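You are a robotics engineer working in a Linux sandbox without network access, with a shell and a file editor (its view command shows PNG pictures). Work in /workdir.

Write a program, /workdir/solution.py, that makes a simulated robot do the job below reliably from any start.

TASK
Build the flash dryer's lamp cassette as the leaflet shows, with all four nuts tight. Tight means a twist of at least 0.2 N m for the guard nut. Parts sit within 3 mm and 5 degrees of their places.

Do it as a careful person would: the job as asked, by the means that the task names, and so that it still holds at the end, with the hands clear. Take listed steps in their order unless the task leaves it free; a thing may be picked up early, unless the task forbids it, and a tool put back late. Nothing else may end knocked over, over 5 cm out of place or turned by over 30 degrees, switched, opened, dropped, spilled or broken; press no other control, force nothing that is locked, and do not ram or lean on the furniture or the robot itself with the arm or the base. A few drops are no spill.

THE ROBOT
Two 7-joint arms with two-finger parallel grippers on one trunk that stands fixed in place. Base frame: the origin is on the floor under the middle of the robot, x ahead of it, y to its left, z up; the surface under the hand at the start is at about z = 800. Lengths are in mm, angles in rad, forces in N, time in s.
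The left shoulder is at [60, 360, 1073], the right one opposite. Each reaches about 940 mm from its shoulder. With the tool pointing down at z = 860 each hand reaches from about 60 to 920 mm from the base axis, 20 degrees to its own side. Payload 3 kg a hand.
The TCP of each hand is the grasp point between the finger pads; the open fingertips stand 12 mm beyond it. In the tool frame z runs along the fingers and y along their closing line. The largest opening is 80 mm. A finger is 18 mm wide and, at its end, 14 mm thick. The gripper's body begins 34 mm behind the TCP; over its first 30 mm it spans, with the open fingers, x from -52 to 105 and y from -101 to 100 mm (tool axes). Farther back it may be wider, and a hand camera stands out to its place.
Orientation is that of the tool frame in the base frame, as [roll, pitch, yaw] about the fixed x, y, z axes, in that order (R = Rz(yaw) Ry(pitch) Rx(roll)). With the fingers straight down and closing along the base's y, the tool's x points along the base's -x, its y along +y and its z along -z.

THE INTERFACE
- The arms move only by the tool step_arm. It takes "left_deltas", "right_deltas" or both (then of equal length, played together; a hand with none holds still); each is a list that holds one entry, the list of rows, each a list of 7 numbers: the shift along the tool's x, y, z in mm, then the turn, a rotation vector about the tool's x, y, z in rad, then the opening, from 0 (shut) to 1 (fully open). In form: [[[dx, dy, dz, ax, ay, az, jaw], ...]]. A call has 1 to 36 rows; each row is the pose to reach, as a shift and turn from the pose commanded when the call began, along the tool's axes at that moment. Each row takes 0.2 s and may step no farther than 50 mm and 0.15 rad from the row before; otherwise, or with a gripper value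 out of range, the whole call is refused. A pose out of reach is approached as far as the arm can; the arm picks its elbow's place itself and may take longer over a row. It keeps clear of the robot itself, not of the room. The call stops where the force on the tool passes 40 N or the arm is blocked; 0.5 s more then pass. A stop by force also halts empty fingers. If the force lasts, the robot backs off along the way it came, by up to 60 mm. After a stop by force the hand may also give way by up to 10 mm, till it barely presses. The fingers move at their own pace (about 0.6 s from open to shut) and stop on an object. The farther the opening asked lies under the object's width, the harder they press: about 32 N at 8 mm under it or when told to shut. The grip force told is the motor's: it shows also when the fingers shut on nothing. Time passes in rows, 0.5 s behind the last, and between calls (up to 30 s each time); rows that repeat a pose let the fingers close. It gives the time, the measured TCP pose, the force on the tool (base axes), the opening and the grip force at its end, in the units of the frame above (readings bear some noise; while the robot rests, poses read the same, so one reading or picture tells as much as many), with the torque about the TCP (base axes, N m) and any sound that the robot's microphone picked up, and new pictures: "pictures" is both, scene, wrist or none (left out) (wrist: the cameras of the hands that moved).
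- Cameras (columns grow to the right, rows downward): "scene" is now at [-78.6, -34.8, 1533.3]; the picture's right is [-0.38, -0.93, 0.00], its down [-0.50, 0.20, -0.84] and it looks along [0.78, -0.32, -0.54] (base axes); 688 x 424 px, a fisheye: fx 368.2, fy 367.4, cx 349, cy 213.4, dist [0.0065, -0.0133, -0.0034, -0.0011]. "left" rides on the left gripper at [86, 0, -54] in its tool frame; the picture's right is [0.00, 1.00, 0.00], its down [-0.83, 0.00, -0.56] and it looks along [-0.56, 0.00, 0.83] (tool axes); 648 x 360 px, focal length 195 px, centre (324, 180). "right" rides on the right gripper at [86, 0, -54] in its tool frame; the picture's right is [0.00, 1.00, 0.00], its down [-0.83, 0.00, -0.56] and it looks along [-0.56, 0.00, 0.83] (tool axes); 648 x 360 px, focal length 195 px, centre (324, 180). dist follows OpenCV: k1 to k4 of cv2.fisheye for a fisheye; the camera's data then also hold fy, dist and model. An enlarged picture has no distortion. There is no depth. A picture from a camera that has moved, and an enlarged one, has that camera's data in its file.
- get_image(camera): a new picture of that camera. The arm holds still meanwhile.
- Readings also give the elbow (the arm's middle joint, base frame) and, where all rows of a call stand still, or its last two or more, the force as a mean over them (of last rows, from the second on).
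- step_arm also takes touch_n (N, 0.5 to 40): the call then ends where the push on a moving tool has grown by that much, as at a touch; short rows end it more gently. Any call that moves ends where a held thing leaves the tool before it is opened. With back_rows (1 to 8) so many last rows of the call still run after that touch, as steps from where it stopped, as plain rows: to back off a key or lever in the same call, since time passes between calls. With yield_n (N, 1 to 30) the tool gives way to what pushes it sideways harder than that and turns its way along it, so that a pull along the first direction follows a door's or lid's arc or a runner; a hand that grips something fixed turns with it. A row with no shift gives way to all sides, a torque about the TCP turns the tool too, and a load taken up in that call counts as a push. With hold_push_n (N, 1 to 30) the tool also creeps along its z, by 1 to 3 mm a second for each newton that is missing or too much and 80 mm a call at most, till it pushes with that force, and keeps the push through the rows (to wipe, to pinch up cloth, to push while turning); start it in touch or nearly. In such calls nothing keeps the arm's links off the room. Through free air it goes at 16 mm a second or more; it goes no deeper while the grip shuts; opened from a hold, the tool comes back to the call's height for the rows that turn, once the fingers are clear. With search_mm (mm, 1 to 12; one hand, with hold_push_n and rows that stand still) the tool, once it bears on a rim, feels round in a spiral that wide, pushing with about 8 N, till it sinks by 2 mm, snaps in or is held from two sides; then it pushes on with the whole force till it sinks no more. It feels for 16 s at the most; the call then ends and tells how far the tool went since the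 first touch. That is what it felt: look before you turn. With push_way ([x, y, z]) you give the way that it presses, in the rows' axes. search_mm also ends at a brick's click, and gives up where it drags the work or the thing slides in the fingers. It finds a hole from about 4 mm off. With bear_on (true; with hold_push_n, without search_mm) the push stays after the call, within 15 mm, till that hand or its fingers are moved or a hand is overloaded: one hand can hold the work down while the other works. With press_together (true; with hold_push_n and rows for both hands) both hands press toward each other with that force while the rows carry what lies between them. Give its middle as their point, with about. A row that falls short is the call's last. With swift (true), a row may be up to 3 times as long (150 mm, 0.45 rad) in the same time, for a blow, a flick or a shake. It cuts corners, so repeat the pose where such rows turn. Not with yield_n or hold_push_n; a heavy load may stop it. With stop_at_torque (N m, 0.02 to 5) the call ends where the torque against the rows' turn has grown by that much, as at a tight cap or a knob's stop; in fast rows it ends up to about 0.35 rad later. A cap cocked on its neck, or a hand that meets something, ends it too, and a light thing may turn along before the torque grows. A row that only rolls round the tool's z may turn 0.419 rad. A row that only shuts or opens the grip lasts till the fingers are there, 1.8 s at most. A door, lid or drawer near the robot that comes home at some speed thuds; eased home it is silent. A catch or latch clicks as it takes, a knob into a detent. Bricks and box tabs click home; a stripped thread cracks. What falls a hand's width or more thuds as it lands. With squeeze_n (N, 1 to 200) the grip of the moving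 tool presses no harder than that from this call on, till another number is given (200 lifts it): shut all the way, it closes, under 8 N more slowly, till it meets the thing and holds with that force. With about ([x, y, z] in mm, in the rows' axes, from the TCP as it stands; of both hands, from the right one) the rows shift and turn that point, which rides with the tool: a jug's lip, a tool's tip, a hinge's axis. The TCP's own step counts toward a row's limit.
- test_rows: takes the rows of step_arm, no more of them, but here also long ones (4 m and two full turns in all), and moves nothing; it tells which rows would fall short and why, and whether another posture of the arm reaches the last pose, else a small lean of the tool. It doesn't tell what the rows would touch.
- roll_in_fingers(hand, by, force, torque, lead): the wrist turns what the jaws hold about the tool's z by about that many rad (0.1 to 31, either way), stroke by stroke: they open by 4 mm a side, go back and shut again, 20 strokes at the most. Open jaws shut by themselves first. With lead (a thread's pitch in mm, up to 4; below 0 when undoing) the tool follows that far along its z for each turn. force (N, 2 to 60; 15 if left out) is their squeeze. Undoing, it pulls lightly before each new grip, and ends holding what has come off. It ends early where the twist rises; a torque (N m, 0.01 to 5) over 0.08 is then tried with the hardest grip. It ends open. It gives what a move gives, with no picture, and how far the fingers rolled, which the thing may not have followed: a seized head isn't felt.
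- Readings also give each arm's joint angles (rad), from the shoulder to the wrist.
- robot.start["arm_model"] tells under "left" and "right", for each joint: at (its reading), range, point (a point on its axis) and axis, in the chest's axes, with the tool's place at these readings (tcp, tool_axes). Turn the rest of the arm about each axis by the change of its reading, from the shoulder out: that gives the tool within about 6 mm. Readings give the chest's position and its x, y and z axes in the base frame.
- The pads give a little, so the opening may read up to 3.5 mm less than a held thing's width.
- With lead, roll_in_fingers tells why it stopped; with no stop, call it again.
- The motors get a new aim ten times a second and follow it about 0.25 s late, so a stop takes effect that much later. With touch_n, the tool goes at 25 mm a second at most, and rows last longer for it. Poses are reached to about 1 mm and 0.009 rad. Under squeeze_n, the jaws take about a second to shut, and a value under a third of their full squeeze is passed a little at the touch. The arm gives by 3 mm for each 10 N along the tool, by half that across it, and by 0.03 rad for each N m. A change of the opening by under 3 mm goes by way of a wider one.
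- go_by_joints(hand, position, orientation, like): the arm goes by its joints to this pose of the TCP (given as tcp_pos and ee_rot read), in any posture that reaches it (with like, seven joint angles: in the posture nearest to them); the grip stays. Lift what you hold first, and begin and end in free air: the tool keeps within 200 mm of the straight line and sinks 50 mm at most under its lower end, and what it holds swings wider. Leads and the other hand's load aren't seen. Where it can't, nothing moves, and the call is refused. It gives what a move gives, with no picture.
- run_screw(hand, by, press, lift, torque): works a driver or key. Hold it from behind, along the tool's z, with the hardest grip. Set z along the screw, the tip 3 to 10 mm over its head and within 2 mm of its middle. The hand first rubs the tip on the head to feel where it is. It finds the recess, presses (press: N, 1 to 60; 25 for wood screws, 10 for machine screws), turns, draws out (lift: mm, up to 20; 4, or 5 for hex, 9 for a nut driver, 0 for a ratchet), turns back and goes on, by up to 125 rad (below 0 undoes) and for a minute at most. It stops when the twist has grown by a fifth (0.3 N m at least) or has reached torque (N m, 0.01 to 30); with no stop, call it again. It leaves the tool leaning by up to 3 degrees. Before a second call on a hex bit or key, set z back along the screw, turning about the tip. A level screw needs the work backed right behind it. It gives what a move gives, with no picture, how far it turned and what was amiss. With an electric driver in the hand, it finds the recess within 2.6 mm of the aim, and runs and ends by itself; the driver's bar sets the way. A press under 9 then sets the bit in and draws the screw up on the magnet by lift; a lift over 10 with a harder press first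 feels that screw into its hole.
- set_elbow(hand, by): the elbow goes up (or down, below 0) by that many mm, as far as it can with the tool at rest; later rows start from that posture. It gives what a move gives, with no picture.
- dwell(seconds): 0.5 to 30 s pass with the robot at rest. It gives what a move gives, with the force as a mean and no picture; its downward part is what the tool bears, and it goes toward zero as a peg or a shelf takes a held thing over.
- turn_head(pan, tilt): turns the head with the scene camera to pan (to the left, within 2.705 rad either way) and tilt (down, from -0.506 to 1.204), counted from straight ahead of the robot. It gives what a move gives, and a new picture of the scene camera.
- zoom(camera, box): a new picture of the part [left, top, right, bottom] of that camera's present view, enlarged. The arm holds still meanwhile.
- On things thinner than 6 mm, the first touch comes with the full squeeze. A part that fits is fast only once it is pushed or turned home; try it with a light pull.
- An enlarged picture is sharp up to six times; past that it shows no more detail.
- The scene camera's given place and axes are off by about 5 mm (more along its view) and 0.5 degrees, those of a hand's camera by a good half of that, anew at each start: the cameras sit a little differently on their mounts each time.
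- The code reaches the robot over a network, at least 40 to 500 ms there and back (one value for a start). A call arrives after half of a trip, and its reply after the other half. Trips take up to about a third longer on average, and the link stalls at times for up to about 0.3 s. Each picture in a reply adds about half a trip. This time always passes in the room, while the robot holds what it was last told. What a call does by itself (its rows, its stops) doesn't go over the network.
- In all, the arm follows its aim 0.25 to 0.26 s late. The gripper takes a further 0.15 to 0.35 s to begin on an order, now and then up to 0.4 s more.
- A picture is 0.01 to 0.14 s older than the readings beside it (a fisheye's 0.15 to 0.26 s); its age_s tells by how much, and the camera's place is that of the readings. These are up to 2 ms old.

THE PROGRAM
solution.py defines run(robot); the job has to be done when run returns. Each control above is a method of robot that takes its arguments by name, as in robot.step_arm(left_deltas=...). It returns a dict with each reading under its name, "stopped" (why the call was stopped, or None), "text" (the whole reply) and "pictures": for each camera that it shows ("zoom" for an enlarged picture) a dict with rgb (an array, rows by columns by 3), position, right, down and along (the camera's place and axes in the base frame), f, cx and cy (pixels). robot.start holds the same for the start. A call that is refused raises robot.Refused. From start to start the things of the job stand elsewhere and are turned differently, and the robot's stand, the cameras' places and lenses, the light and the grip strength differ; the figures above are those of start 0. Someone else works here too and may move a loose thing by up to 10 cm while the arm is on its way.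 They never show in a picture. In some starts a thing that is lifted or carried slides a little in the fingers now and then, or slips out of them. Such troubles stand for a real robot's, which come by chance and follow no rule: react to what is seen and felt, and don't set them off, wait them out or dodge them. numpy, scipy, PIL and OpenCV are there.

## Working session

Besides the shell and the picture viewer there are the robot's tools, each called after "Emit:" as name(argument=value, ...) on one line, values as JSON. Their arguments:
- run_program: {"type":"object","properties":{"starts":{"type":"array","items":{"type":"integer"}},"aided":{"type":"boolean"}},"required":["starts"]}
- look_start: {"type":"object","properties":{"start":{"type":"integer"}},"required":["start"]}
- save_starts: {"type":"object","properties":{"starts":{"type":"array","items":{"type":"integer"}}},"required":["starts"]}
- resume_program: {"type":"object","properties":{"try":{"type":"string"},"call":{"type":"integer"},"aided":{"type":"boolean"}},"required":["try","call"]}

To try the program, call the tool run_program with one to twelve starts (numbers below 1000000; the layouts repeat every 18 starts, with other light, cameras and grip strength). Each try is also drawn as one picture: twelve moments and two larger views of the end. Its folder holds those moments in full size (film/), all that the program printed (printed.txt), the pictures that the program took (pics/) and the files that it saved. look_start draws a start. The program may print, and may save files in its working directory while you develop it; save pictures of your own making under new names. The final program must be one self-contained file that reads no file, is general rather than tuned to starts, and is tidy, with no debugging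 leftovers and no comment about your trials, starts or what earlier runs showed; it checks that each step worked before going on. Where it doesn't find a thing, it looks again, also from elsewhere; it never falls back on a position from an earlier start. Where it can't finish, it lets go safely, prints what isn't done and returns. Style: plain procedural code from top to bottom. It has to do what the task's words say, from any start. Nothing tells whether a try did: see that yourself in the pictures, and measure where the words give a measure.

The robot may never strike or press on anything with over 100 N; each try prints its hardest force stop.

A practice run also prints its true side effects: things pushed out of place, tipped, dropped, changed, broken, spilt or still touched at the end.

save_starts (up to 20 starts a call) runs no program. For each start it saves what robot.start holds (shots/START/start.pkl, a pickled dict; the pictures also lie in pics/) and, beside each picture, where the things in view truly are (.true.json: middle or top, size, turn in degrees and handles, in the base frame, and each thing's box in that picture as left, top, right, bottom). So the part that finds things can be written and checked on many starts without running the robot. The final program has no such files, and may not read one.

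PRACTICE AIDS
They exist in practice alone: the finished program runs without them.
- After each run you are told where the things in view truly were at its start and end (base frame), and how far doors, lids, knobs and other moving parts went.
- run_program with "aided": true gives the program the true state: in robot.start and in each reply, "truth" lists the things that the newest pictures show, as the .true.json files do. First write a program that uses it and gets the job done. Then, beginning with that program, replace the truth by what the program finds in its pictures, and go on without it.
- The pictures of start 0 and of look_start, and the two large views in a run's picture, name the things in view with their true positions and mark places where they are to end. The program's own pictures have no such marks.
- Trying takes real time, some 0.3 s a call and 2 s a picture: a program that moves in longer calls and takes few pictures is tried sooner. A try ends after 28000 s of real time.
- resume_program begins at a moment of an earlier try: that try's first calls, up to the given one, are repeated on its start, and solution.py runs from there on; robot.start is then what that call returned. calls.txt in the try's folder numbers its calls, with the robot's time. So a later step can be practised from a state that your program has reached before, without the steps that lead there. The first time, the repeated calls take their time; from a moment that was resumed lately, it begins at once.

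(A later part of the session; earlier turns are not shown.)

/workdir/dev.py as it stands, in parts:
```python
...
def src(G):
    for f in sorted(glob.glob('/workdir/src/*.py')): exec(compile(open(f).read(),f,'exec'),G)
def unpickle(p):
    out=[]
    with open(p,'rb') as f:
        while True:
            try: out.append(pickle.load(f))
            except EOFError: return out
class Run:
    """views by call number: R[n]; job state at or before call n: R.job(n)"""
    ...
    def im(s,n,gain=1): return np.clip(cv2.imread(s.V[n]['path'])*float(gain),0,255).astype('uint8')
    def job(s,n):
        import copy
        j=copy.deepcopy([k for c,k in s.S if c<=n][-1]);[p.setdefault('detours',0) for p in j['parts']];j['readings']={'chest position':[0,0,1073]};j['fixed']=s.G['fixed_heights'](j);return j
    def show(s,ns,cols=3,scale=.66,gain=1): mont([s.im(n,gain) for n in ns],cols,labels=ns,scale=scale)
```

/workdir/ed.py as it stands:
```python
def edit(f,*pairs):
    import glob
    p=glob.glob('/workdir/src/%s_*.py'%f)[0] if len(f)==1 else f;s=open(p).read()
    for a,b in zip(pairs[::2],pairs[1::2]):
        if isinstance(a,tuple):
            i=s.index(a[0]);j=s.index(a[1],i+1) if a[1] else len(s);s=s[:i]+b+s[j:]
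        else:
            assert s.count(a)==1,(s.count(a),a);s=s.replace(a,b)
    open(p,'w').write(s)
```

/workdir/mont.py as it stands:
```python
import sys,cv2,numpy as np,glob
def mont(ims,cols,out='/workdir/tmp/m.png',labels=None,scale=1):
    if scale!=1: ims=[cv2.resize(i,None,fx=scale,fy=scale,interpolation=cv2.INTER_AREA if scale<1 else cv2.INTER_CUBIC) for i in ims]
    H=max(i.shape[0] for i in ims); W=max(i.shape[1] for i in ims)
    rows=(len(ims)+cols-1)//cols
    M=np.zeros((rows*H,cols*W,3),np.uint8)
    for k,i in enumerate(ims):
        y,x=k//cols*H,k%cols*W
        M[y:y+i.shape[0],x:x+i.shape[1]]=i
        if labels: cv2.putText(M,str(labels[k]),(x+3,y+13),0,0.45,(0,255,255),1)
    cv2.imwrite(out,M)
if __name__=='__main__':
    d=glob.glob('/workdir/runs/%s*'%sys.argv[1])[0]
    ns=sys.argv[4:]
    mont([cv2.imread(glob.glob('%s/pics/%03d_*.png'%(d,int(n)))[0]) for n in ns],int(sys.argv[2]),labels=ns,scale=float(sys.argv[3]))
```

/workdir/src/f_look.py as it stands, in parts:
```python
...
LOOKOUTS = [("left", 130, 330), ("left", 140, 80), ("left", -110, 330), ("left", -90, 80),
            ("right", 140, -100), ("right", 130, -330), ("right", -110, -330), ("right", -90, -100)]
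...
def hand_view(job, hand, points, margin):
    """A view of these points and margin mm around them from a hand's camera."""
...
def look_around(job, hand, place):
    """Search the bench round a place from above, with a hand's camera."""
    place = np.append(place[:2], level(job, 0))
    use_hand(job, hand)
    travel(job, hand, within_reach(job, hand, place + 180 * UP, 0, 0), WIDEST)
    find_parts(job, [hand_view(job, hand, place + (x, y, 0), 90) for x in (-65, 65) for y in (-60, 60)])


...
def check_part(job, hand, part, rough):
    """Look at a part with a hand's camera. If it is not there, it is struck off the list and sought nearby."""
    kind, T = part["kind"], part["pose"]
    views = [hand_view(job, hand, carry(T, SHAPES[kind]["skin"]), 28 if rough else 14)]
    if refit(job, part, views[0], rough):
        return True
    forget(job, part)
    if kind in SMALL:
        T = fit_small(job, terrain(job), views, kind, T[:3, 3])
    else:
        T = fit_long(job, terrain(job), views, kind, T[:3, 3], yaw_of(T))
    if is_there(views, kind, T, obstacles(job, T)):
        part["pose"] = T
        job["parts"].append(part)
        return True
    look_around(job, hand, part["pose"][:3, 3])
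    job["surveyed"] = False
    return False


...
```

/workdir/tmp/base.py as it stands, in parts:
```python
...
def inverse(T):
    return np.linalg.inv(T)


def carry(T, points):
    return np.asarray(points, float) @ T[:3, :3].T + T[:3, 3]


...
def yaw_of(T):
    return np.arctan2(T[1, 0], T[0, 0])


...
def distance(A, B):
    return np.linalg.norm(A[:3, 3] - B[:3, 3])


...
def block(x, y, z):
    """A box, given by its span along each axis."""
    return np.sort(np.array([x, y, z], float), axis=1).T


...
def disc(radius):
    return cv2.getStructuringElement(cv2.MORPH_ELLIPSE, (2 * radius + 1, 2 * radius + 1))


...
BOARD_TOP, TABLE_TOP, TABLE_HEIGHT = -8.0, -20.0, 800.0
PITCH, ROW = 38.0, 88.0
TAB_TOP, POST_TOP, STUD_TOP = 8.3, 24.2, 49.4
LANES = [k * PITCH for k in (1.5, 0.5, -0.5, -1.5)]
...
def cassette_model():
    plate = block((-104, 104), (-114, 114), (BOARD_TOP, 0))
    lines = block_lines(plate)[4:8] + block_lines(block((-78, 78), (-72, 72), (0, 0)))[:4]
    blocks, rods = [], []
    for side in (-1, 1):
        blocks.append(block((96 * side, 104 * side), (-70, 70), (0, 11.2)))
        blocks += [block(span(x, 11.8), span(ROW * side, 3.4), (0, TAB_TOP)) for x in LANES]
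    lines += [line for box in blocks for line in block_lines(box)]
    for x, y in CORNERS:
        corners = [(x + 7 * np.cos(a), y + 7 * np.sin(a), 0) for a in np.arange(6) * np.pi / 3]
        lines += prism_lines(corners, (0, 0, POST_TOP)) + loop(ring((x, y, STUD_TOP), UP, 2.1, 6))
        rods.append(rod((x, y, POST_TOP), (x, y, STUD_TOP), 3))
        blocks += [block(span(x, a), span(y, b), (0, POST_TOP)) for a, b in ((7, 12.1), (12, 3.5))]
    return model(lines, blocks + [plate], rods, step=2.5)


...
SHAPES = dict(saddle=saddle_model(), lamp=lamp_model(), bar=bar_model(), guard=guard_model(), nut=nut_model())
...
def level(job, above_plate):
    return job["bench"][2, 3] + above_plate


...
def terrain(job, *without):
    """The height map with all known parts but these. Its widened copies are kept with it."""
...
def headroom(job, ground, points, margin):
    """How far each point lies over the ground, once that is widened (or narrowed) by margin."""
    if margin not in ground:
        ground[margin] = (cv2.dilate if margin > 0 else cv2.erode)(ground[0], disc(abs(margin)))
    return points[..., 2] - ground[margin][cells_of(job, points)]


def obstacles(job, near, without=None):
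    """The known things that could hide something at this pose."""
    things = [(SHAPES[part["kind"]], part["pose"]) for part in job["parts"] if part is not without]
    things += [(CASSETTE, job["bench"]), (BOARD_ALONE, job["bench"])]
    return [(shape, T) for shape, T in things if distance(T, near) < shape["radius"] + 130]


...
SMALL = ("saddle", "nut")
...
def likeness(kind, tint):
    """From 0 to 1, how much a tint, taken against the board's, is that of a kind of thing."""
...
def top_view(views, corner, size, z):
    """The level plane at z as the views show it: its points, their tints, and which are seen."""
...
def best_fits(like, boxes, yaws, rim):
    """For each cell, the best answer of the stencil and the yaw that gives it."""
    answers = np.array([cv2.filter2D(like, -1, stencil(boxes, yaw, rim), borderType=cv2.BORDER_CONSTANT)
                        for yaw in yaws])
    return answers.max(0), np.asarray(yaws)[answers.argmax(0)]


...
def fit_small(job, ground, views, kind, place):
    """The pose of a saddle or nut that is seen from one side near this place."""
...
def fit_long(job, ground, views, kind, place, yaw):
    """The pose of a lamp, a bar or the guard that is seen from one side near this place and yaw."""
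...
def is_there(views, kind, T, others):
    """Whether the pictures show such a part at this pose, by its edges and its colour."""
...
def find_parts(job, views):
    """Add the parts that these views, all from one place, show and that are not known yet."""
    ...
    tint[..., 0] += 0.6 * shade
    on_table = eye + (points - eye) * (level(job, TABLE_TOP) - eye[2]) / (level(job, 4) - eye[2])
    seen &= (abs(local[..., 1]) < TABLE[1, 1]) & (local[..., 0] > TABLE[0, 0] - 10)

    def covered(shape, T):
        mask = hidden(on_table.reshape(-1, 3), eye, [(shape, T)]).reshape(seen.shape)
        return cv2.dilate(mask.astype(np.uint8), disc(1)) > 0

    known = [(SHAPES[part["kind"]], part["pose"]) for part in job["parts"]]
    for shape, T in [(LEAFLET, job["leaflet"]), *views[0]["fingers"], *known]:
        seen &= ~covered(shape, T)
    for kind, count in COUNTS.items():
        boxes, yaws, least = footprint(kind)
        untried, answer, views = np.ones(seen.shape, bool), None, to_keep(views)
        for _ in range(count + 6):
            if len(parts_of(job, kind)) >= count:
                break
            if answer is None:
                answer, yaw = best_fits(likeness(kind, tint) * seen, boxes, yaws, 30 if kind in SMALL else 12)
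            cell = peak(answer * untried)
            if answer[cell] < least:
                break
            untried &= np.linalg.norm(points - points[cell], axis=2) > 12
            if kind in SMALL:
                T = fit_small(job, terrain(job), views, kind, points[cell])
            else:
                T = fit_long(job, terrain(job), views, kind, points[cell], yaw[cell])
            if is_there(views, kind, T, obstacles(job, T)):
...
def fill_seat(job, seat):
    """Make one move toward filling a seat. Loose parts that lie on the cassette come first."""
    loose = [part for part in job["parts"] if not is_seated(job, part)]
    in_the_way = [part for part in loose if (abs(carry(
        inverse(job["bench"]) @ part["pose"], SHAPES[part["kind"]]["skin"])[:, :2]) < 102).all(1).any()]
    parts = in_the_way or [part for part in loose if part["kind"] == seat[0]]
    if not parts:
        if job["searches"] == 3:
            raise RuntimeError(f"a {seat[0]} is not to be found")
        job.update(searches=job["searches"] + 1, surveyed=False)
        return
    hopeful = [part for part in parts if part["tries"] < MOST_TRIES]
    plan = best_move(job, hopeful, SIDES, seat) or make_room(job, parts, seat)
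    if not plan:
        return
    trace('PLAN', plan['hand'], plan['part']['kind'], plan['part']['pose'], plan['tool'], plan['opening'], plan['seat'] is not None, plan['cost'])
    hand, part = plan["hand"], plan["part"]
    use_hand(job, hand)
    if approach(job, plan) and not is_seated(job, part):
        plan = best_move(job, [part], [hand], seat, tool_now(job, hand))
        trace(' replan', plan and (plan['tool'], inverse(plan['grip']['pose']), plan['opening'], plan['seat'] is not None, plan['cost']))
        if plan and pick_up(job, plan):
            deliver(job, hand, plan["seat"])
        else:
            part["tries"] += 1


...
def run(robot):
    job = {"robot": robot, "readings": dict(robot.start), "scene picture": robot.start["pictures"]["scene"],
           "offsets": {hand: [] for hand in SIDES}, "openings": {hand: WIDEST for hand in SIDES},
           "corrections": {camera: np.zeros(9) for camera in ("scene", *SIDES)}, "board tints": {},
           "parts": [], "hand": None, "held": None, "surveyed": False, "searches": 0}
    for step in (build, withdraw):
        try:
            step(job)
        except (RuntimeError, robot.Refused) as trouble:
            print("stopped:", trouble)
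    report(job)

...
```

Emit:
run_program(starts=[33,2,4,12])

```text
start 33: the program ran to its end; ended at 175 s after 84 calls; force stops 0; side effects: none; picture: runs/028_start33/film.png
truly, at the start (base frame, mm): lamp saddle middle [812.0, 61.0, 824.0], turned -157.0 degrees; lamp saddle middle [583.0, 348.0, 824.0], turned -168.0 degrees; lamp saddle middle [682.0, 134.0, 824.0], turned -80.0 degrees; lamp saddle middle [601.0, 301.0, 824.0], turned 0.0 degrees; lamp saddle middle [623.0, 137.0, 824.0], turned -98.0 degrees; lamp saddle middle [657.0, 382.0, 812.0], turned -13.0 degrees; lamp saddle middle [522.0, -33.0, 824.0], turned -135.0 degrees; lamp saddle middle [708.0, 398.0, 812.0], turned 62.0 degrees; quartz lamp middle [716.0, 230.0, 829.0], turned -90.0 degrees; quartz lamp middle [754.0, 230.0, 829.0], turned -90.0 degrees; quartz lamp middle [792.0, 230.0, 829.0], turned -90.0 degrees; quartz lamp middle [895.0, 257.0, 806.0], turned 95.0 degrees; keeper bar middle [547.0, 230.0, 825.0], turned -90.0 degrees; keeper bar middle [547.0, -290.0, 825.0], turned -90.0 degrees; lamp guard middle [745.0, -290.0, 822.0], turned -90.0 degrees; guard nut middle [500.0, -132.0, 808.0], turned 12.0 degrees
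truly, at the end (base frame, mm): lamp saddle middle [812.0, 61.0, 824.0], turned -157.0 degrees; lamp saddle middle [583.0, 348.0, 824.0], turned -168.0 degrees; lamp saddle middle [682.0, 134.0, 824.0], turned -80.0 degrees; lamp saddle middle [601.0, 301.0, 824.0], turned 0.0 degrees; lamp saddle middle [623.0, 137.0, 824.0], turned -98.0 degrees; lamp saddle middle [657.0, 382.0, 812.0], turned -13.0 degrees; lamp saddle middle [522.0, -33.0, 824.0], turned -135.0 degrees; lamp saddle middle [708.0, 398.0, 812.0], turned 62.0 degrees; quartz lamp middle [716.0, 230.0, 829.0], turned -90.0 degrees; quartz lamp middle [754.0, 230.0, 829.0], turned -90.0 degrees; quartz lamp middle [792.0, 230.0, 829.0], turned -90.0 degrees; quartz lamp middle [895.0, 257.0, 806.0], turned 95.0 degrees; keeper bar middle [547.0, 230.0, 825.0], turned -90.0 degrees; keeper bar middle [547.0, -290.0, 825.0], turned -90.0 degrees; lamp guard middle [745.0, -290.0, 822.0], turned -90.0 degrees; guard nut middle [500.0, -132.0, 808.0], turned 12.0 degrees

start 2: the program ran to its end; ended at 154 s after 84 calls; force stops 0; side effects: none; picture: runs/028_start2/film.png
truly, at the start (base frame, mm): lamp saddle middle [689.0, 246.0, 824.0], turned -67.0 degrees; lamp saddle middle [637.0, 223.0, 824.0], turned -45.0 degrees; lamp saddle middle [616.0, 329.0, 812.0], turned -112.0 degrees; lamp saddle middle [678.0, 161.0, 824.0], turned 115.0 degrees; lamp saddle middle [876.0, 9.0, 824.0], turned 129.0 degrees; lamp saddle middle [585.0, 21.0, 824.0], turned -15.0 degrees; lamp saddle middle [583.0, -21.0, 824.0], turned -167.0 degrees; quartz lamp middle [766.0, 180.0, 829.0], turned -90.0 degrees; quartz lamp middle [810.0, 304.0, 818.0], turned -177.0 degrees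; quartz lamp middle [842.0, 180.0, 829.0], turned -90.0 degrees; quartz lamp middle [880.0, 180.0, 829.0], turned -90.0 degrees; keeper bar middle [597.0, 180.0, 825.0], turned -90.0 degrees; keeper bar middle [597.0, -340.0, 825.0], turned -90.0 degrees; lamp guard middle [860.0, -416.0, 822.0], turned -95.0 degrees; guard nut middle [585.0, -128.0, 820.0], turned 20.0 degrees; guard nut middle [543.0, -238.0, 812.0], turned 90.0 degrees
truly, at the end (base frame, mm): lamp saddle middle [689.0, 246.0, 824.0], turned -67.0 degrees; lamp saddle middle [637.0, 223.0, 824.0], turned -45.0 degrees; lamp saddle middle [855.0, 50.0, 824.0], turned 5.0 degrees; lamp saddle middle [616.0, 329.0, 812.0], turned -112.0 degrees; lamp saddle middle [678.0, 161.0, 824.0], turned 115.0 degrees; lamp saddle middle [876.0, 9.0, 824.0], turned 129.0 degrees; lamp saddle middle [585.0, 21.0, 824.0], turned -15.0 degrees; lamp saddle middle [583.0, -21.0, 824.0], turned -167.0 degrees; quartz lamp middle [766.0, 180.0, 829.0], turned -90.0 degrees; quartz lamp middle [810.0, 304.0, 818.0], turned -177.0 degrees; quartz lamp middle [842.0, 180.0, 829.0], turned -90.0 degrees; quartz lamp middle [880.0, 180.0, 829.0], turned -90.0 degrees; keeper bar middle [597.0, 180.0, 825.0], turned -90.0 degrees; keeper bar middle [597.0, -340.0, 825.0], turned -90.0 degrees; lamp guard middle [860.0, -416.0, 822.0], turned -95.0 degrees; guard nut middle [585.0, -128.0, 820.0], turned 20.0 degrees

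start 4: the program ran to its end; ended at 164 s after 83 calls; force stops 0; side effects: none; picture: runs/028_start4/film.png
truly, at the start (base frame, mm): lamp saddle middle [602.0, -35.0, 824.0], turned -177.0 degrees; lamp saddle middle [905.0, 91.0, 812.0], turned -59.0 degrees; lamp saddle middle [871.0, 171.0, 812.0], turned 150.0 degrees; lamp saddle middle [627.0, 103.0, 824.0], turned 40.0 degrees; lamp saddle middle [502.0, 191.0, 818.0], turned 123.0 degrees; lamp saddle middle [536.0, -179.0, 824.0], turned 179.0 degrees; lamp saddle middle [705.0, 78.0, 824.0], turned -123.0 degrees; lamp saddle middle [670.0, 34.0, 824.0], turned -155.0 degrees; quartz lamp middle [652.0, 236.0, 807.0], turned 3.0 degrees; quartz lamp middle [754.0, 80.0, 829.0], turned -90.0 degrees; quartz lamp middle [792.0, 80.0, 829.0], turned -90.0 degrees; quartz lamp middle [867.0, -98.0, 806.0], turned 91.0 degrees; keeper bar middle [547.0, 80.0, 825.0], turned -90.0 degrees; keeper bar middle [547.0, -440.0, 825.0], turned -90.0 degrees; lamp guard middle [745.0, -440.0, 822.0], turned -90.0 degrees; guard nut middle [583.0, -438.0, 820.0], turned -1.0 degrees
truly, at the end (base frame, mm): lamp saddle middle [602.0, -35.0, 824.0], turned -177.0 degrees; lamp saddle middle [905.0, 91.0, 812.0], turned -59.0 degrees; lamp saddle middle [871.0, 171.0, 812.0], turned 150.0 degrees; lamp saddle middle [627.0, 103.0, 824.0], turned 40.0 degrees; lamp saddle middle [502.0, 191.0, 818.0], turned 123.0 degrees; lamp saddle middle [536.0, -179.0, 824.0], turned 179.0 degrees; lamp saddle middle [705.0, 78.0, 824.0], turned -123.0 degrees; lamp saddle middle [670.0, 34.0, 824.0], turned -155.0 degrees; quartz lamp middle [652.0, 236.0, 807.0], turned 3.0 degrees; quartz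 lamp middle [754.0, 80.0, 829.0], turned -90.0 degrees; quartz lamp middle [792.0, 80.0, 829.0], turned -90.0 degrees; quartz lamp middle [867.0, -98.0, 806.0], turned 91.0 degrees; keeper bar middle [547.0, 80.0, 825.0], turned -90.0 degrees; keeper bar middle [547.0, -440.0, 825.0], turned -90.0 degrees; lamp guard middle [745.0, -440.0, 822.0], turned -90.0 degrees; guard nut middle [583.0, -438.0, 820.0], turned -1.0 degrees

start 12: the program ran to its end; ended at 160 s after 84 calls; force stops 0; side effects: none; picture: runs/028_start12/film.png
truly, at the start (base frame, mm): lamp saddle middle [537.0, 201.0, 812.0], turned 96.0 degrees; lamp saddle middle [903.0, 175.0, 824.0], turned 36.0 degrees; lamp saddle middle [879.0, -16.0, 824.0], turned -93.0 degrees; lamp saddle middle [711.0, 213.0, 824.0], turned -145.0 degrees; lamp saddle middle [837.0, 381.0, 810.0], turned 105.0 degrees; lamp saddle middle [541.0, 301.0, 810.0], turned -161.0 degrees; lamp saddle middle [577.0, 40.0, 824.0], turned -9.0 degrees; lamp saddle middle [638.0, 358.0, 824.0], turned -168.0 degrees; quartz lamp middle [766.0, 230.0, 829.0], turned -90.0 degrees; quartz lamp middle [804.0, 230.0, 829.0], turned -90.0 degrees; quartz lamp middle [842.0, 230.0, 829.0], turned -90.0 degrees; quartz lamp middle [957.0, 309.0, 807.0], turned -60.0 degrees; keeper bar middle [597.0, 230.0, 825.0], turned -90.0 degrees; keeper bar middle [597.0, -290.0, 825.0], turned -90.0 degrees; lamp guard middle [818.0, -321.0, 822.0], turned -88.0 degrees; guard nut middle [621.0, -457.0, 808.0], turned -110.0 degrees
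truly, at the end (base frame, mm): lamp saddle middle [537.0, 201.0, 812.0], turned 96.0 degrees; lamp saddle middle [903.0, 175.0, 824.0], turned 36.0 degrees; lamp saddle middle [879.0, -16.0, 824.0], turned -93.0 degrees; lamp saddle middle [711.0, 213.0, 824.0], turned -145.0 degrees; lamp saddle middle [837.0, 381.0, 810.0], turned 105.0 degrees; lamp saddle middle [541.0, 301.0, 810.0], turned -161.0 degrees; lamp saddle middle [577.0, 40.0, 824.0], turned -9.0 degrees; lamp saddle middle [638.0, 358.0, 824.0], turned -168.0 degrees; quartz lamp middle [766.0, 230.0, 829.0], turned -90.0 degrees; quartz lamp middle [804.0, 230.0, 829.0], turned -90.0 degrees; quartz lamp middle [842.0, 230.0, 829.0], turned -90.0 degrees; quartz lamp middle [957.0, 309.0, 807.0], turned -60.0 degrees; keeper bar middle [597.0, 230.0, 825.0], turned -90.0 degrees; keeper bar middle [597.0, -290.0, 825.0], turned -90.0 degrees; lamp guard middle [818.0, -321.0, 822.0], turned -88.0 degrees; guard nut middle [621.0, -457.0, 808.0], turned -110.0 degrees
```

```bash
cd /workdir; cat > t41.py <<'EOF'
import os;os.environ['OPENBLAS_NUM_THREADS']='1'
from dev import *
import dev
src(globals())
import sys,time
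cv2.setNumThreads(1)
def trace(*a): pass
for d in sorted(glob.glob('runs/028_*'))[int(sys.argv[1])%2::2]:
    R=Run(globals(),d[5:]); ref=R.S[1][1]['parts']
    ns=sorted(R.V)[-32:]; seen=set()
    for k,(hand,x,y) in enumerate(LOOKOUTS):
        job=R.job(R.S[1][0]); job['parts']=[]
        views=[R[n] for n in ns[4*k:4*k+4]]
        t=time.time();find_parts(job,views)
        c=carry(job['bench'],(x,y,0));out=[]
        for i,p in enumerate(ref):
            m=[q for q in job['parts'] if q['kind']==p['kind'] and distance(q['pose'],p['pose'])<8]
            if m: seen.add(i)
            if not m and abs(p['pose'][:2,3]-c[:2]).max()<125: out.append(('MISS',p['kind'],p['pose']))
        for q in job['parts']:
            if not [p for p in ref if q['kind']==p['kind'] and distance(q['pose'],p['pose'])<8]: out.append(('FALSE',q['kind'],q['pose']))
        dev.trace(d[9:],ns[4*k],hand,x,y,len(job['parts']),'%.0fs'%(time.time()-t),*out)
    dev.trace('never',[(p['kind'],p['pose']) for i,p in enumerate(ref) if i not in seen])
EOF
python3 t41.py 0 > tmp/a0.txt & python3 t41.py 1 > tmp/a1.txt; wait; cat tmp/a0.txt tmp/a1.txt
```

```text
start12 41 left 130 330 7 7s
start12 46 left 140 80 3 11s (MISS saddle <878.5 -15.9 824.0 y87.2 t1.4>) (MISS saddle <901.7 175.0 824.1 y36.1 t2.7>) (FALSE lamp <840.2 206.0 829.8 y90.5 t0.0>) (FALSE lamp <764.9 162.8 829.8 y90.2 t0.0>) (FALSE lamp <802.8 173.0 829.8 y90.4 t0.0>)
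start12 51 left -110 330 8 11s (MISS bar <596.4 229.2 824.6 y90.1 t0.0>) (FALSE saddle <520.5 242.1 816.1 y0.1 t117.1>) (FALSE saddle <517.3 239.8 838.1 y88.4 t89.5>) (FALSE saddle <519.5 265.0 840.8 y180.0 t92.2>)
start12 56 left -90 80 8 23s (FALSE bar <596.6 170.3 824.6 y90.2 t0.0>) (FALSE lamp <763.7 205.9 829.8 y90.5 t0.0>) (FALSE lamp <804.7 203.1 829.8 y85.0 t0.0>) (FALSE saddle <653.8 35.7 837.3 y88.8 t64.0>)
start12 63 right 140 -100 2 9s (MISS saddle <878.5 -15.9 824.0 y87.2 t1.4>)
start12 68 right 130 -330 3 3s
start12 73 right -110 -330 5 9s (FALSE saddle <520.8 -290.1 811.8 y180.0 t89.3>)
start12 78 right -90 -100 5 23s (FALSE saddle <651.5 -94.3 836.8 y-2.1 t100.4>)
never ((bar <596.4 229.2 824.6 y90.1 t0.0>) (saddle <878.5 -15.9 824.0 y87.2 t1.4>))
start33 41 left 130 330 6 9s
start33 46 left 140 80 4 12s (MISS saddle <769.6 57.9 855.9 y23.5 t0.9>) (FALSE lamp <791.2 205.9 829.9 y90.3 t0.0>) (FALSE lamp <753.2 193.6 829.9 y90.1 t0.0>)
start33 51 left -110 330 9 12s (MISS bar <547.3 229.5 824.7 y90.1 t0.0>) (FALSE lamp <715.3 256.1 829.9 y82.0 t0.0>) (FALSE saddle <471.0 211.1 811.9 y-1.0 t90.0>) (FALSE saddle <522.3 238.6 827.9 y178.4 t115.8>)
start33 56 left -90 80 6 26s (MISS saddle <682.0 133.9 824.0 y101.0 t1.0>) (MISS saddle <623.2 136.7 823.8 y83.1 t0.5>) (FALSE bar <547.2 166.3 824.7 y90.3 t0.0>) (FALSE lamp <708.2 184.7 829.9 y88.3 t0.0>) (FALSE lamp <752.3 201.8 829.9 y91.0 t0.0>) (FALSE saddle <601.2 32.3 837.3 y0.5 t73.6>)
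start33 63 right 140 -100 2 17s (FALSE saddle <737.3 -95.0 833.9 y90.1 t88.7>)
start33 68 right 130 -330 1 12s
start33 73 right -110 -330 5 13s (FALSE saddle <471.1 -295.0 812.5 y-0.6 t3.1>)
start33 78 right -90 -100 4 23s (FALSE saddle <604.2 -96.0 837.8 y91.9 t61.6>)
never ((bar <547.3 229.5 824.7 y90.1 t0.0>) (saddle <769.6 57.9 855.9 y23.5 t0.9>))
start2 41 left 130 330 5 6s
start2 46 left 140 80 3 11s (MISS saddle <854.6 50.1 823.9 y4.9 t1.3>) (MISS saddle <875.9 9.6 823.7 y129.5 t1.0>) (FALSE lamp <832.7 114.0 829.7 y87.3 t0.0>) (FALSE lamp <765.2 146.5 829.7 y90.2 t0.0>) (FALSE lamp <878.7 156.4 829.7 y90.7 t0.0>)
start2 51 left -110 330 7 13s (MISS bar <597.0 179.2 824.5 y90.1 t0.0>) (FALSE lamp <755.7 196.9 828.7 y90.2 t0.0>)
start2 56 left -90 80 5 23s (MISS saddle <583.2 -21.6 823.7 y13.2 t0.9>) (MISS saddle <585.1 20.3 823.7 y165.5 t0.7>) (FALSE bar <598.0 73.5 824.5 y91.7 t0.0>) (FALSE lamp <757.3 135.3 828.7 y90.0 t0.0>) (FALSE saddle <654.7 -14.4 837.3 y89.5 t64.6>)
start2 63 right 140 -100 2 13s (FALSE saddle <786.7 -143.3 837.3 y179.8 t70.5>)
start2 68 right 130 -330 1 6s
start2 73 right -110 -330 6 12s (MISS bar <598.6 -339.5 824.5 y90.1 t0.0>) (FALSE saddle <520.5 -350.2 816.1 y0.2 t120.5>) (FALSE saddle <539.7 -256.7 826.4 y0.1 t61.7>) (FALSE saddle <520.8 -332.6 833.2 y-2.7 t148.1>)
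start2 78 right -90 -100 6 25s (FALSE saddle <653.0 -143.9 836.5 y-2.1 t99.3>)
never ((bar <597.0 179.2 824.5 y90.1 t0.0>) (saddle <875.9 9.6 823.7 y129.5 t1.0>))
start4 40 left 130 330 6 15s
start4 45 left 140 80 4 15s (FALSE lamp <752.9 25.4 830.6 y89.3 t0.0>) (FALSE lamp <780.8 40.2 830.6 y89.5 t0.0>) (FALSE lamp <774.8 19.5 840.1 y88.8 t0.0>)
start4 50 left -110 330 6 11s (MISS bar <548.2 79.2 825.4 y89.9 t0.0>) (FALSE saddle <471.1 86.0 816.7 y0.4 t28.9>)
start4 55 left -90 80 2 22s (MISS saddle <602.3 -36.1 825.0 y1.9 t2.3>)
start4 62 right 140 -100 3 16s (FALSE saddle <738.6 -244.0 833.8 y-89.8 t90.3>)
start4 67 right 130 -330 2 3s
start4 72 right -110 -330 6 17s
start4 77 right -90 -100 6 26s (FALSE saddle <603.3 -245.1 837.8 y90.4 t63.8>) (FALSE saddle <591.6 -244.7 859.2 y-0.5 t107.1>)
never ((bar <548.2 79.2 825.4 y89.9 t0.0>) (saddle <602.3 -36.1 825.0 y1.9 t2.3>))
```

```bash
cd /workdir && python3 - <<'EOF'
from dev import *
src(globals())
R=Run(globals(),'028_start2')
R.show([46,47,48,49,51,52,53,54,56,57,58,59],cols=4,scale=0.5)
print(R.im(46).shape)
EOF
```

```text
(360, 648, 3)
```

View /workdir/tmp/m.png

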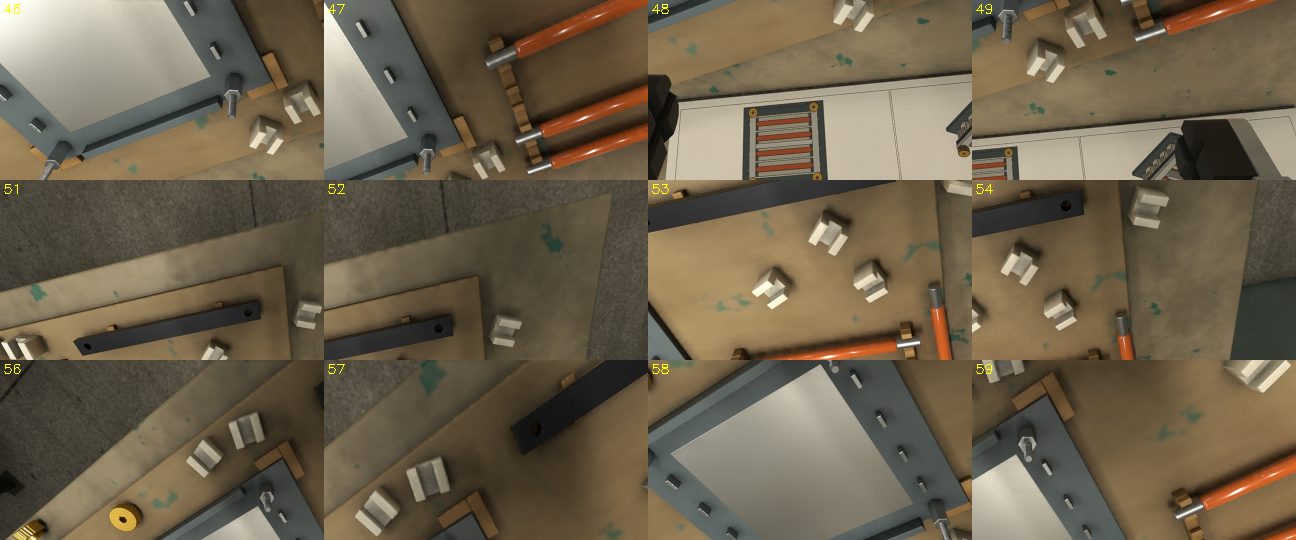

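```bash
cd /workdir && cat > t42.py <<'EOF'
import os;os.environ['OPENBLAS_NUM_THREADS']='1'
from dev import *
import dev
src(globals())
import sys,time
cv2.setNumThreads(1)
def trace(*a): pass
ims=[]
for run,ks in (('028_start2',(1,2,3)),('028_start33',(1,3,4)),('028_start4',(3,7))):
    R=Run(globals(),run); ns=sorted(R.V)[-32:]
    for k in ks:
        job=R.job(R.S[1][0]);views=[R[n] for n in ns[4*k:4*k+4]]
        points, tint, seen = top_view(views, job["bench"][:2, 3] + (-230, -520), (620, 1040), level(job, 4))
        local=carry(inverse(job["bench"]), points)
        bare=seen&(abs(headroom(job,{0:job['fixed']},points,0)-12)<1)
        print(run,k,views[0]['board'],np.median(tint[bare],axis=0))
        tint -= views[0]["board"]
        shade = cv2.medianBlur(np.clip(-100 * tint[..., 0] * seen, 0, 50).astype(np.uint8), 31) / 100
        tint[..., 0] += 0.6 * shade
        like=likeness('saddle',tint)*seen
        i,j=np.argwhere(seen).mean(0).astype(int);i=np.clip(i,110,200);j=np.clip(j,110,410);w=np.s_[i-110:i+110,j-110:j+110]
        f=lambda a:cv2.cvtColor(np.clip(a*seen,0,255).astype('uint8')[w],cv2.COLOR_GRAY2BGR)
        ims+=[f(128+120*tint[...,0]),f(100+400*tint[...,2]),f(255*like)]
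mont(ims,6,scale=1)
EOF
python3 t42.py
```

```text
028_start2 1 [ 4.71  0.17 -0.35] [ 4.45  0.18 -0.35]
028_start2 2 [ 4.71  0.17 -0.35] [ 4.76  0.17 -0.35]
028_start2 3 [ 4.71  0.17 -0.35] [ 4.63  0.17 -0.35]
028_start33 1 [ 4.75  0.09 -0.26] [ 4.48  0.11 -0.27]
028_start33 3 [ 4.75  0.09 -0.26] [ 4.62  0.1  -0.27]
028_start33 4 [ 4.81  0.16 -0.29] [ 4.66  0.16 -0.29]
028_start4 3 [ 4.84  0.18 -0.34] [ 4.78  0.18 -0.34]
028_start4 7 [ 4.81  0.22 -0.34] [ 4.66  0.21 -0.34]
```

View /workdir/tmp/m.png

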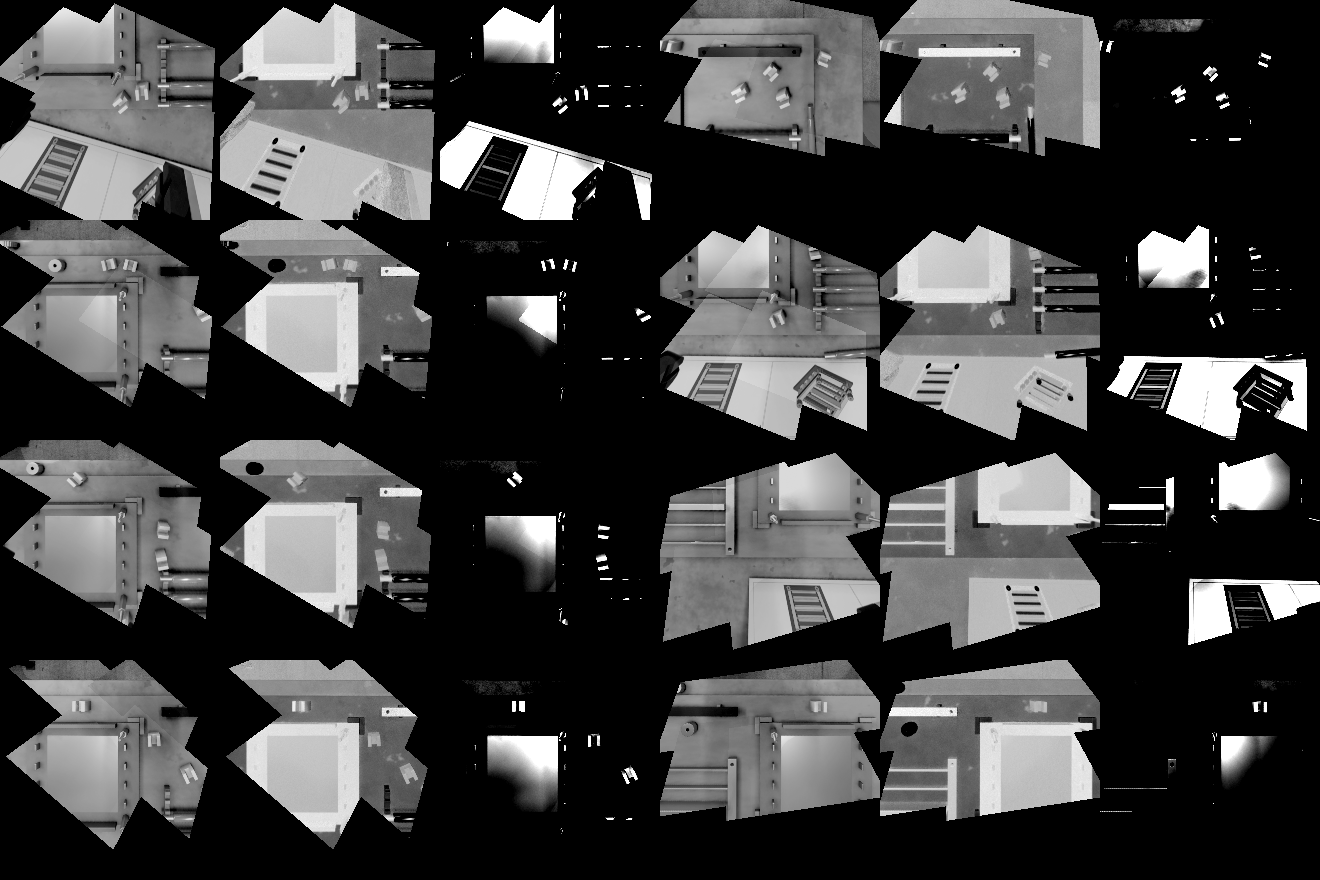

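```bash
cd /workdir && python3 - <<'EOF'
from ed import edit
edit('f','''    look_around(job, hand, part["pose"][:3, 3])
    job["surveyed"] = False
''','''    job["mistaken"].append(believed)
    job["surveyed"] = False
''','''it is struck off the list and sought nearby."""
    kind, T = part["kind"], part["pose"]
    views = [hand_view(job, hand, carry(T, SHAPES[kind]["skin"]), 28 if rough else 14)]''','''it is struck off the list."""
    kind, believed = part["kind"], part["pose"]
    views = [hand_view(job, hand, carry(believed, SHAPES[kind]["skin"]), 28 if rough else 14)]''',
'''        T = fit_small(job, terrain(job), views, kind, T[:3, 3])
    else:
        T = fit_long(job, terrain(job), views, kind, T[:3, 3], yaw_of(T))
    if is_there(views, kind, T, obstacles(job, T)):
        part["pose"] = T''','''        T = fit_small(job, terrain(job), views, kind, believed[:3, 3])
    else:
        T = fit_long(job, terrain(job), views, kind, believed[:3, 3], yaw_of(believed))
    if is_there(views, kind, T, obstacles(job, T)):
        part["pose"] = T''','''    place = np.append(place[:2], level(job, 0))
''','')
edit('d','''    known = [(SHAPES[part["kind"]]''','''    busy = cv2.morphologyEx(tint[..., 0], cv2.MORPH_GRADIENT, disc(2)) > 0.15
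    busy &= abs((abs(local[..., :2]) - REFLECTOR).max(2)) > 8
    known = [(SHAPES[part["kind"]]''','''                answer, yaw = best_fits(likeness(kind, tint) * seen, boxes, yaws, 30 if kind in SMALL else 12)
''','''                like = likeness(kind, tint) * seen * (busy if kind == "saddle" else 1)
                answer, yaw = best_fits(like, boxes, yaws, 30 if kind in SMALL else 12)
''','''            if is_there(views, kind, T, obstacles(job, T)):
                shown''','''            trace('   candidate', kind, points[cell], answer[cell])
            if is_there(views, kind, T, obstacles(job, T)) and all(distance(T, P) > 5 for P in job["mistaken"]):
                shown''')
edit('b','''PITCH, ROW = 38.0, 88.0
''','''PITCH, ROW, REFLECTOR = 38.0, 88.0, (78, 72)
''','block((-78, 78), (-72, 72), (0, 0))','block(*[(-half, half) for half in REFLECTOR], (0, 0))')
edit('h','''job.update(searches=job["searches"] + 1, surveyed=False)''','''job.update(searches=job["searches"] + 1, surveyed=False, mistaken=[])''',
'''"parts": [], "hand"''','''"parts": [], "mistaken": [], "hand"''')
edit('dev.py',"j['readings']=","j.setdefault('mistaken',[]);j['readings']=")
EOF
cat > t43.py <<'EOF'
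import os;os.environ['OPENBLAS_NUM_THREADS']='1'
from dev import *
import dev
src(globals())
import sys,time
cv2.setNumThreads(1)
LOG=[]
def trace(*a): LOG.append(a)
for d in sorted(glob.glob('runs/028_*'))[int(sys.argv[1])%2::2]:
    R=Run(globals(),d[5:]); ref=R.S[1][1]['parts']
    for p in ref:
        if p['pose'][2,3]>850: p['pose'][:3,3]=(812,61,824)
    ns=sorted(R.V)[-32:]; seen=set();good=[]
    for k,(hand,x,y) in enumerate(LOOKOUTS):
        job=R.job(R.S[1][0]); job['parts']=[p for p in job['parts'] if p['kind'] not in SMALL]
        views=[R[n] for n in ns[4*k:4*k+4]];LOG.clear()
        t=time.time();find_parts(job,views)
        c=carry(job['bench'],(x,y,0));out=[]
        for i,p in enumerate(ref):
            m=[q for q in job['parts'] if q['kind']==p['kind'] and distance(q['pose'],p['pose'])<8]
            if m: seen.add(i)
            if not m and abs(p['pose'][:2,3]-c[:2]).max()<125: out.append(('MISS',p['kind'],p['pose']))
        for q in job['parts']:
            if q['kind'] not in SMALL: continue
            j=[j for j,a in enumerate(LOG) if a[2] is q['pose']][0];st=(LOG[j-1][3],*LOG[j][3:])
            if not [p for p in ref if q['kind']==p['kind'] and distance(q['pose'],p['pose'])<8]: out.append(('FALSE',q['kind'],q['pose'],*st))
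            elif q['kind']=='saddle': good.append(st)
        if out: dev.trace(d[9:],ns[4*k],hand,x,y,'%.0fs'%(time.time()-t),*out)
    dev.trace('never',[(p['kind'],p['pose']) for i,p in enumerate(ref) if i not in seen],'worst true',sorted(good,key=lambda s:s[1])[:5],min(good))
EOF
python3 t43.py 0 > tmp/a0.txt & python3 t43.py 1 > tmp/a1.txt; wait; cat tmp/a0.txt tmp/a1.txt
```

```text
never () worst true ((0.51 0.71 342 0.03) (0.68 0.79 190 0.39) (0.35 0.81 135 0.33) (0.61 0.85 105 0.67) (0.44 0.86 197 0.23)) (0.35 0.81 135 0.33)
start33 56 left -90 80 13s (FALSE saddle <577.2 51.1 837.3 y70.5 t99.3> 0.13 0.54 247 0.01)
start33 63 right 140 -100 9s (FALSE saddle <740.4 -92.6 836.8 y178.5 t70.7> 0.25 0.66 126 0.83)
start33 73 right -110 -330 3s (FALSE saddle <471.0 -301.2 812.7 y-0.6 t4.0> 0.07 0.62 188 0.00)
never () worst true ((0.54 0.80 230 0.33) (0.37 0.80 58 0.25) (0.40 0.83 127 0.21) (0.49 0.84 192 0.21) (0.58 0.84 278 0.47)) (0.31 0.85 379 0.13)
start2 51 left -110 330 8s (FALSE saddle <521.4 172.2 811.8 y1.0 t91.5> 0.07 0.66 104 0.00)
start2 56 left -90 80 13s (FALSE saddle <627.5 23.0 831.8 y-180.0 t91.9> 0.13 0.65 196 0.00)
start2 78 right -90 -100 7s (FALSE saddle <629.1 -185.6 832.2 y-89.3 t99.8> 0.07 0.65 232 0.00)
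never () worst true ((0.13 0.78 65 0.18) (0.47 0.82 105 0.41) (0.73 0.84 190 0.42) (0.61 0.85 338 0.44) (0.60 0.85 109 0.49)) (0.13 0.78 65 0.18)
start4 55 left -90 80 2s (FALSE saddle <605.5 -93.5 837.7 y89.9 t71.7> 0.09 0.64 112 0.00)
start4 77 right -90 -100 4s (FALSE saddle <574.8 -283.8 832.9 y-89.5 t87.9> 0.09 0.53 352 0.00)
never () worst true ((0.41 0.80 125 0.33) (0.45 0.83 273 0.24) (0.40 0.85 286 0.30) (0.62 0.86 147 0.36) (0.69 0.88 136 0.55)) (0.13 0.93 91 0.29)
```

```bash
cd /workdir && cat > t44.py <<'EOF'
from dev import *
import re,sys,collections
D=collections.defaultdict(list)
for d in sorted(glob.glob('runs/02[257]_*')):
    V={v['call']:v['camera'] for v in unpickle(d+'/views.pkl')}
    prev=''
    for l in open(d+'/log.txt'):
        m=re.match(r'(\d+) \d+ +there\? (\w+) (<.*>) (\S+) (\S+) (\S+)',l)
        if m: D[m[2],'scene' if V[int(m[1])]=='scene' else 'grip' if ' grip ' in prev else 'hand'].append((float(m[4]),int(m[5]),float(m[6]),d[5:]+':'+m[1],m[3]))
        prev=l
for k,v in sorted(D.items()):
    a=np.array([x[0] for x in v]);print(k,len(a),np.histogram(a,[0,.4,.5,.55,.6,.65,.7,.75,.8,1.01])[0])
for k in (('saddle','hand'),('saddle','scene'),('nut','hand'),('nut','scene'),('saddle','grip')):
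    print(k)
    seen=set()
    for x in sorted(D[k]):
        key=(x[3].split(':')[0],x[4][:4])
        if x[0]<0.66 and key not in seen: print('  ',*x);seen.add(key)
EOF
python3 t44.py | head -120
```

```text
('bar', 'grip') 68 [ 0  0  0  0  0  0  0  0 68]
('bar', 'hand') 104 [  0   0   0   0   0   0   0   0 104]
('bar', 'scene') 176 [  0   0   0   0   0   0   0   2 174]
('guard', 'grip') 34 [ 0  0  0  0  2 19 13  0  0]
('guard', 'hand') 51 [ 0  0  1  2  4 12 14 14  4]
('guard', 'scene') 105 [ 0  0  0  0  0  0  0 42 63]
('lamp', 'grip') 148 [  0   0   0   0   0   0   0   0 148]
('lamp', 'hand') 255 [  1   1   0   2   0   0   2  12 237]
('lamp', 'scene') 281 [  1   2   2   1  13  10   2  42 208]
('nut', 'grip') 189 [  0   1   1   0   0   0   0  13 174]
('nut', 'hand') 282 [  2   0   1   2   0   0   0   1 276]
('nut', 'scene') 548 [  0   0   0   0   0   0   8  18 522]
('saddle', 'grip') 404 [  0   1   0   0   0   2   0   5 396]
('saddle', 'hand') 611 [  7   5   3   0   0   0   0   2 594]
('saddle', 'scene') 403 [  2   0   1   0   0   8  16  69 307]
('saddle', 'hand')
   0.11 112 0.0 025_start31:83 <670.9 332.5 824.1 y135.5 t0.0>
   0.17 103 0.0 027_start40:63 <670.4 33.1 824.3 y24.8 t0.0>
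   0.18 110 0.0 022_start20:102 <637.3 222.8 823.7 y135.0 t0.0>
   0.25 94 0.0 027_start40:63 <655.0 35.3 824.5 y33.4 t179.0>
   0.35 104 0.0 027_start33:41 <775.8 50.7 841.2 y21.4 t1.7>
   0.38 97 0.0 027_start33:63 <774.4 58.6 843.6 y29.6 t5.4>
   0.39 115 0.0 027_start33:52 <770.9 64.9 855.6 y23.2 t0.0>
   0.42 118 0.0 027_start33:74 <769.3 65.4 866.0 y22.1 t3.0>
   0.43 117 0.01 027_start33:52 <762.3 65.3 844.8 y12.2 t152.0>
   0.48 110 0.0 027_start33:63 <765.6 64.9 837.3 y15.5 t151.8>
   0.48 119 0.0 022_start20:102 <618.6 238.2 835.5 y92.5 t22.5>
   0.5 77 0.0 025_start31:83 <671.2 353.6 827.2 y174.2 t94.6>
   0.5 124 0.02 027_start33:74 <757.8 68.7 858.0 y12.9 t151.6>
   0.51 115 0.33 025_start27:127 <489.8 188.8 811.7 y137.8 t0.0>
('saddle', 'scene')
   0.09 284 0.0 025_start28:218 <787.0 337.2 809.7 y4.4 t90.0>
   0.11 142 0.0 022_start19:180 <582.7 339.0 812.1 y85.8 t0.0>
   0.5 167 0.2 022_start19:39 <829.5 -151.7 828.2 y0.7 t63.4>
('nut', 'hand')
   0.19 74 0.0 025_start24:459 <824.8 -24.1 819.3 y-0.2 t0.0>
   0.27 64 0.0 025_start24:459 <811.3 -20.2 823.7 y-91.2 t57.2>
   0.54 80 0.82 025_start21:531 <578.4 162.4 824.5 y135.3 t90.0>
   0.58 76 0.88 025_start21:534 <589.0 157.3 824.5 y-47.9 t90.0>
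   0.59 78 0.96 025_start21:536 <588.6 157.2 824.5 y-51.2 t90.0>
('nut', 'scene')
('saddle', 'grip')
   0.43 148 0.04 025_start24:169 <616.5 135.2 849.0 y-59.6 t4.4>
```

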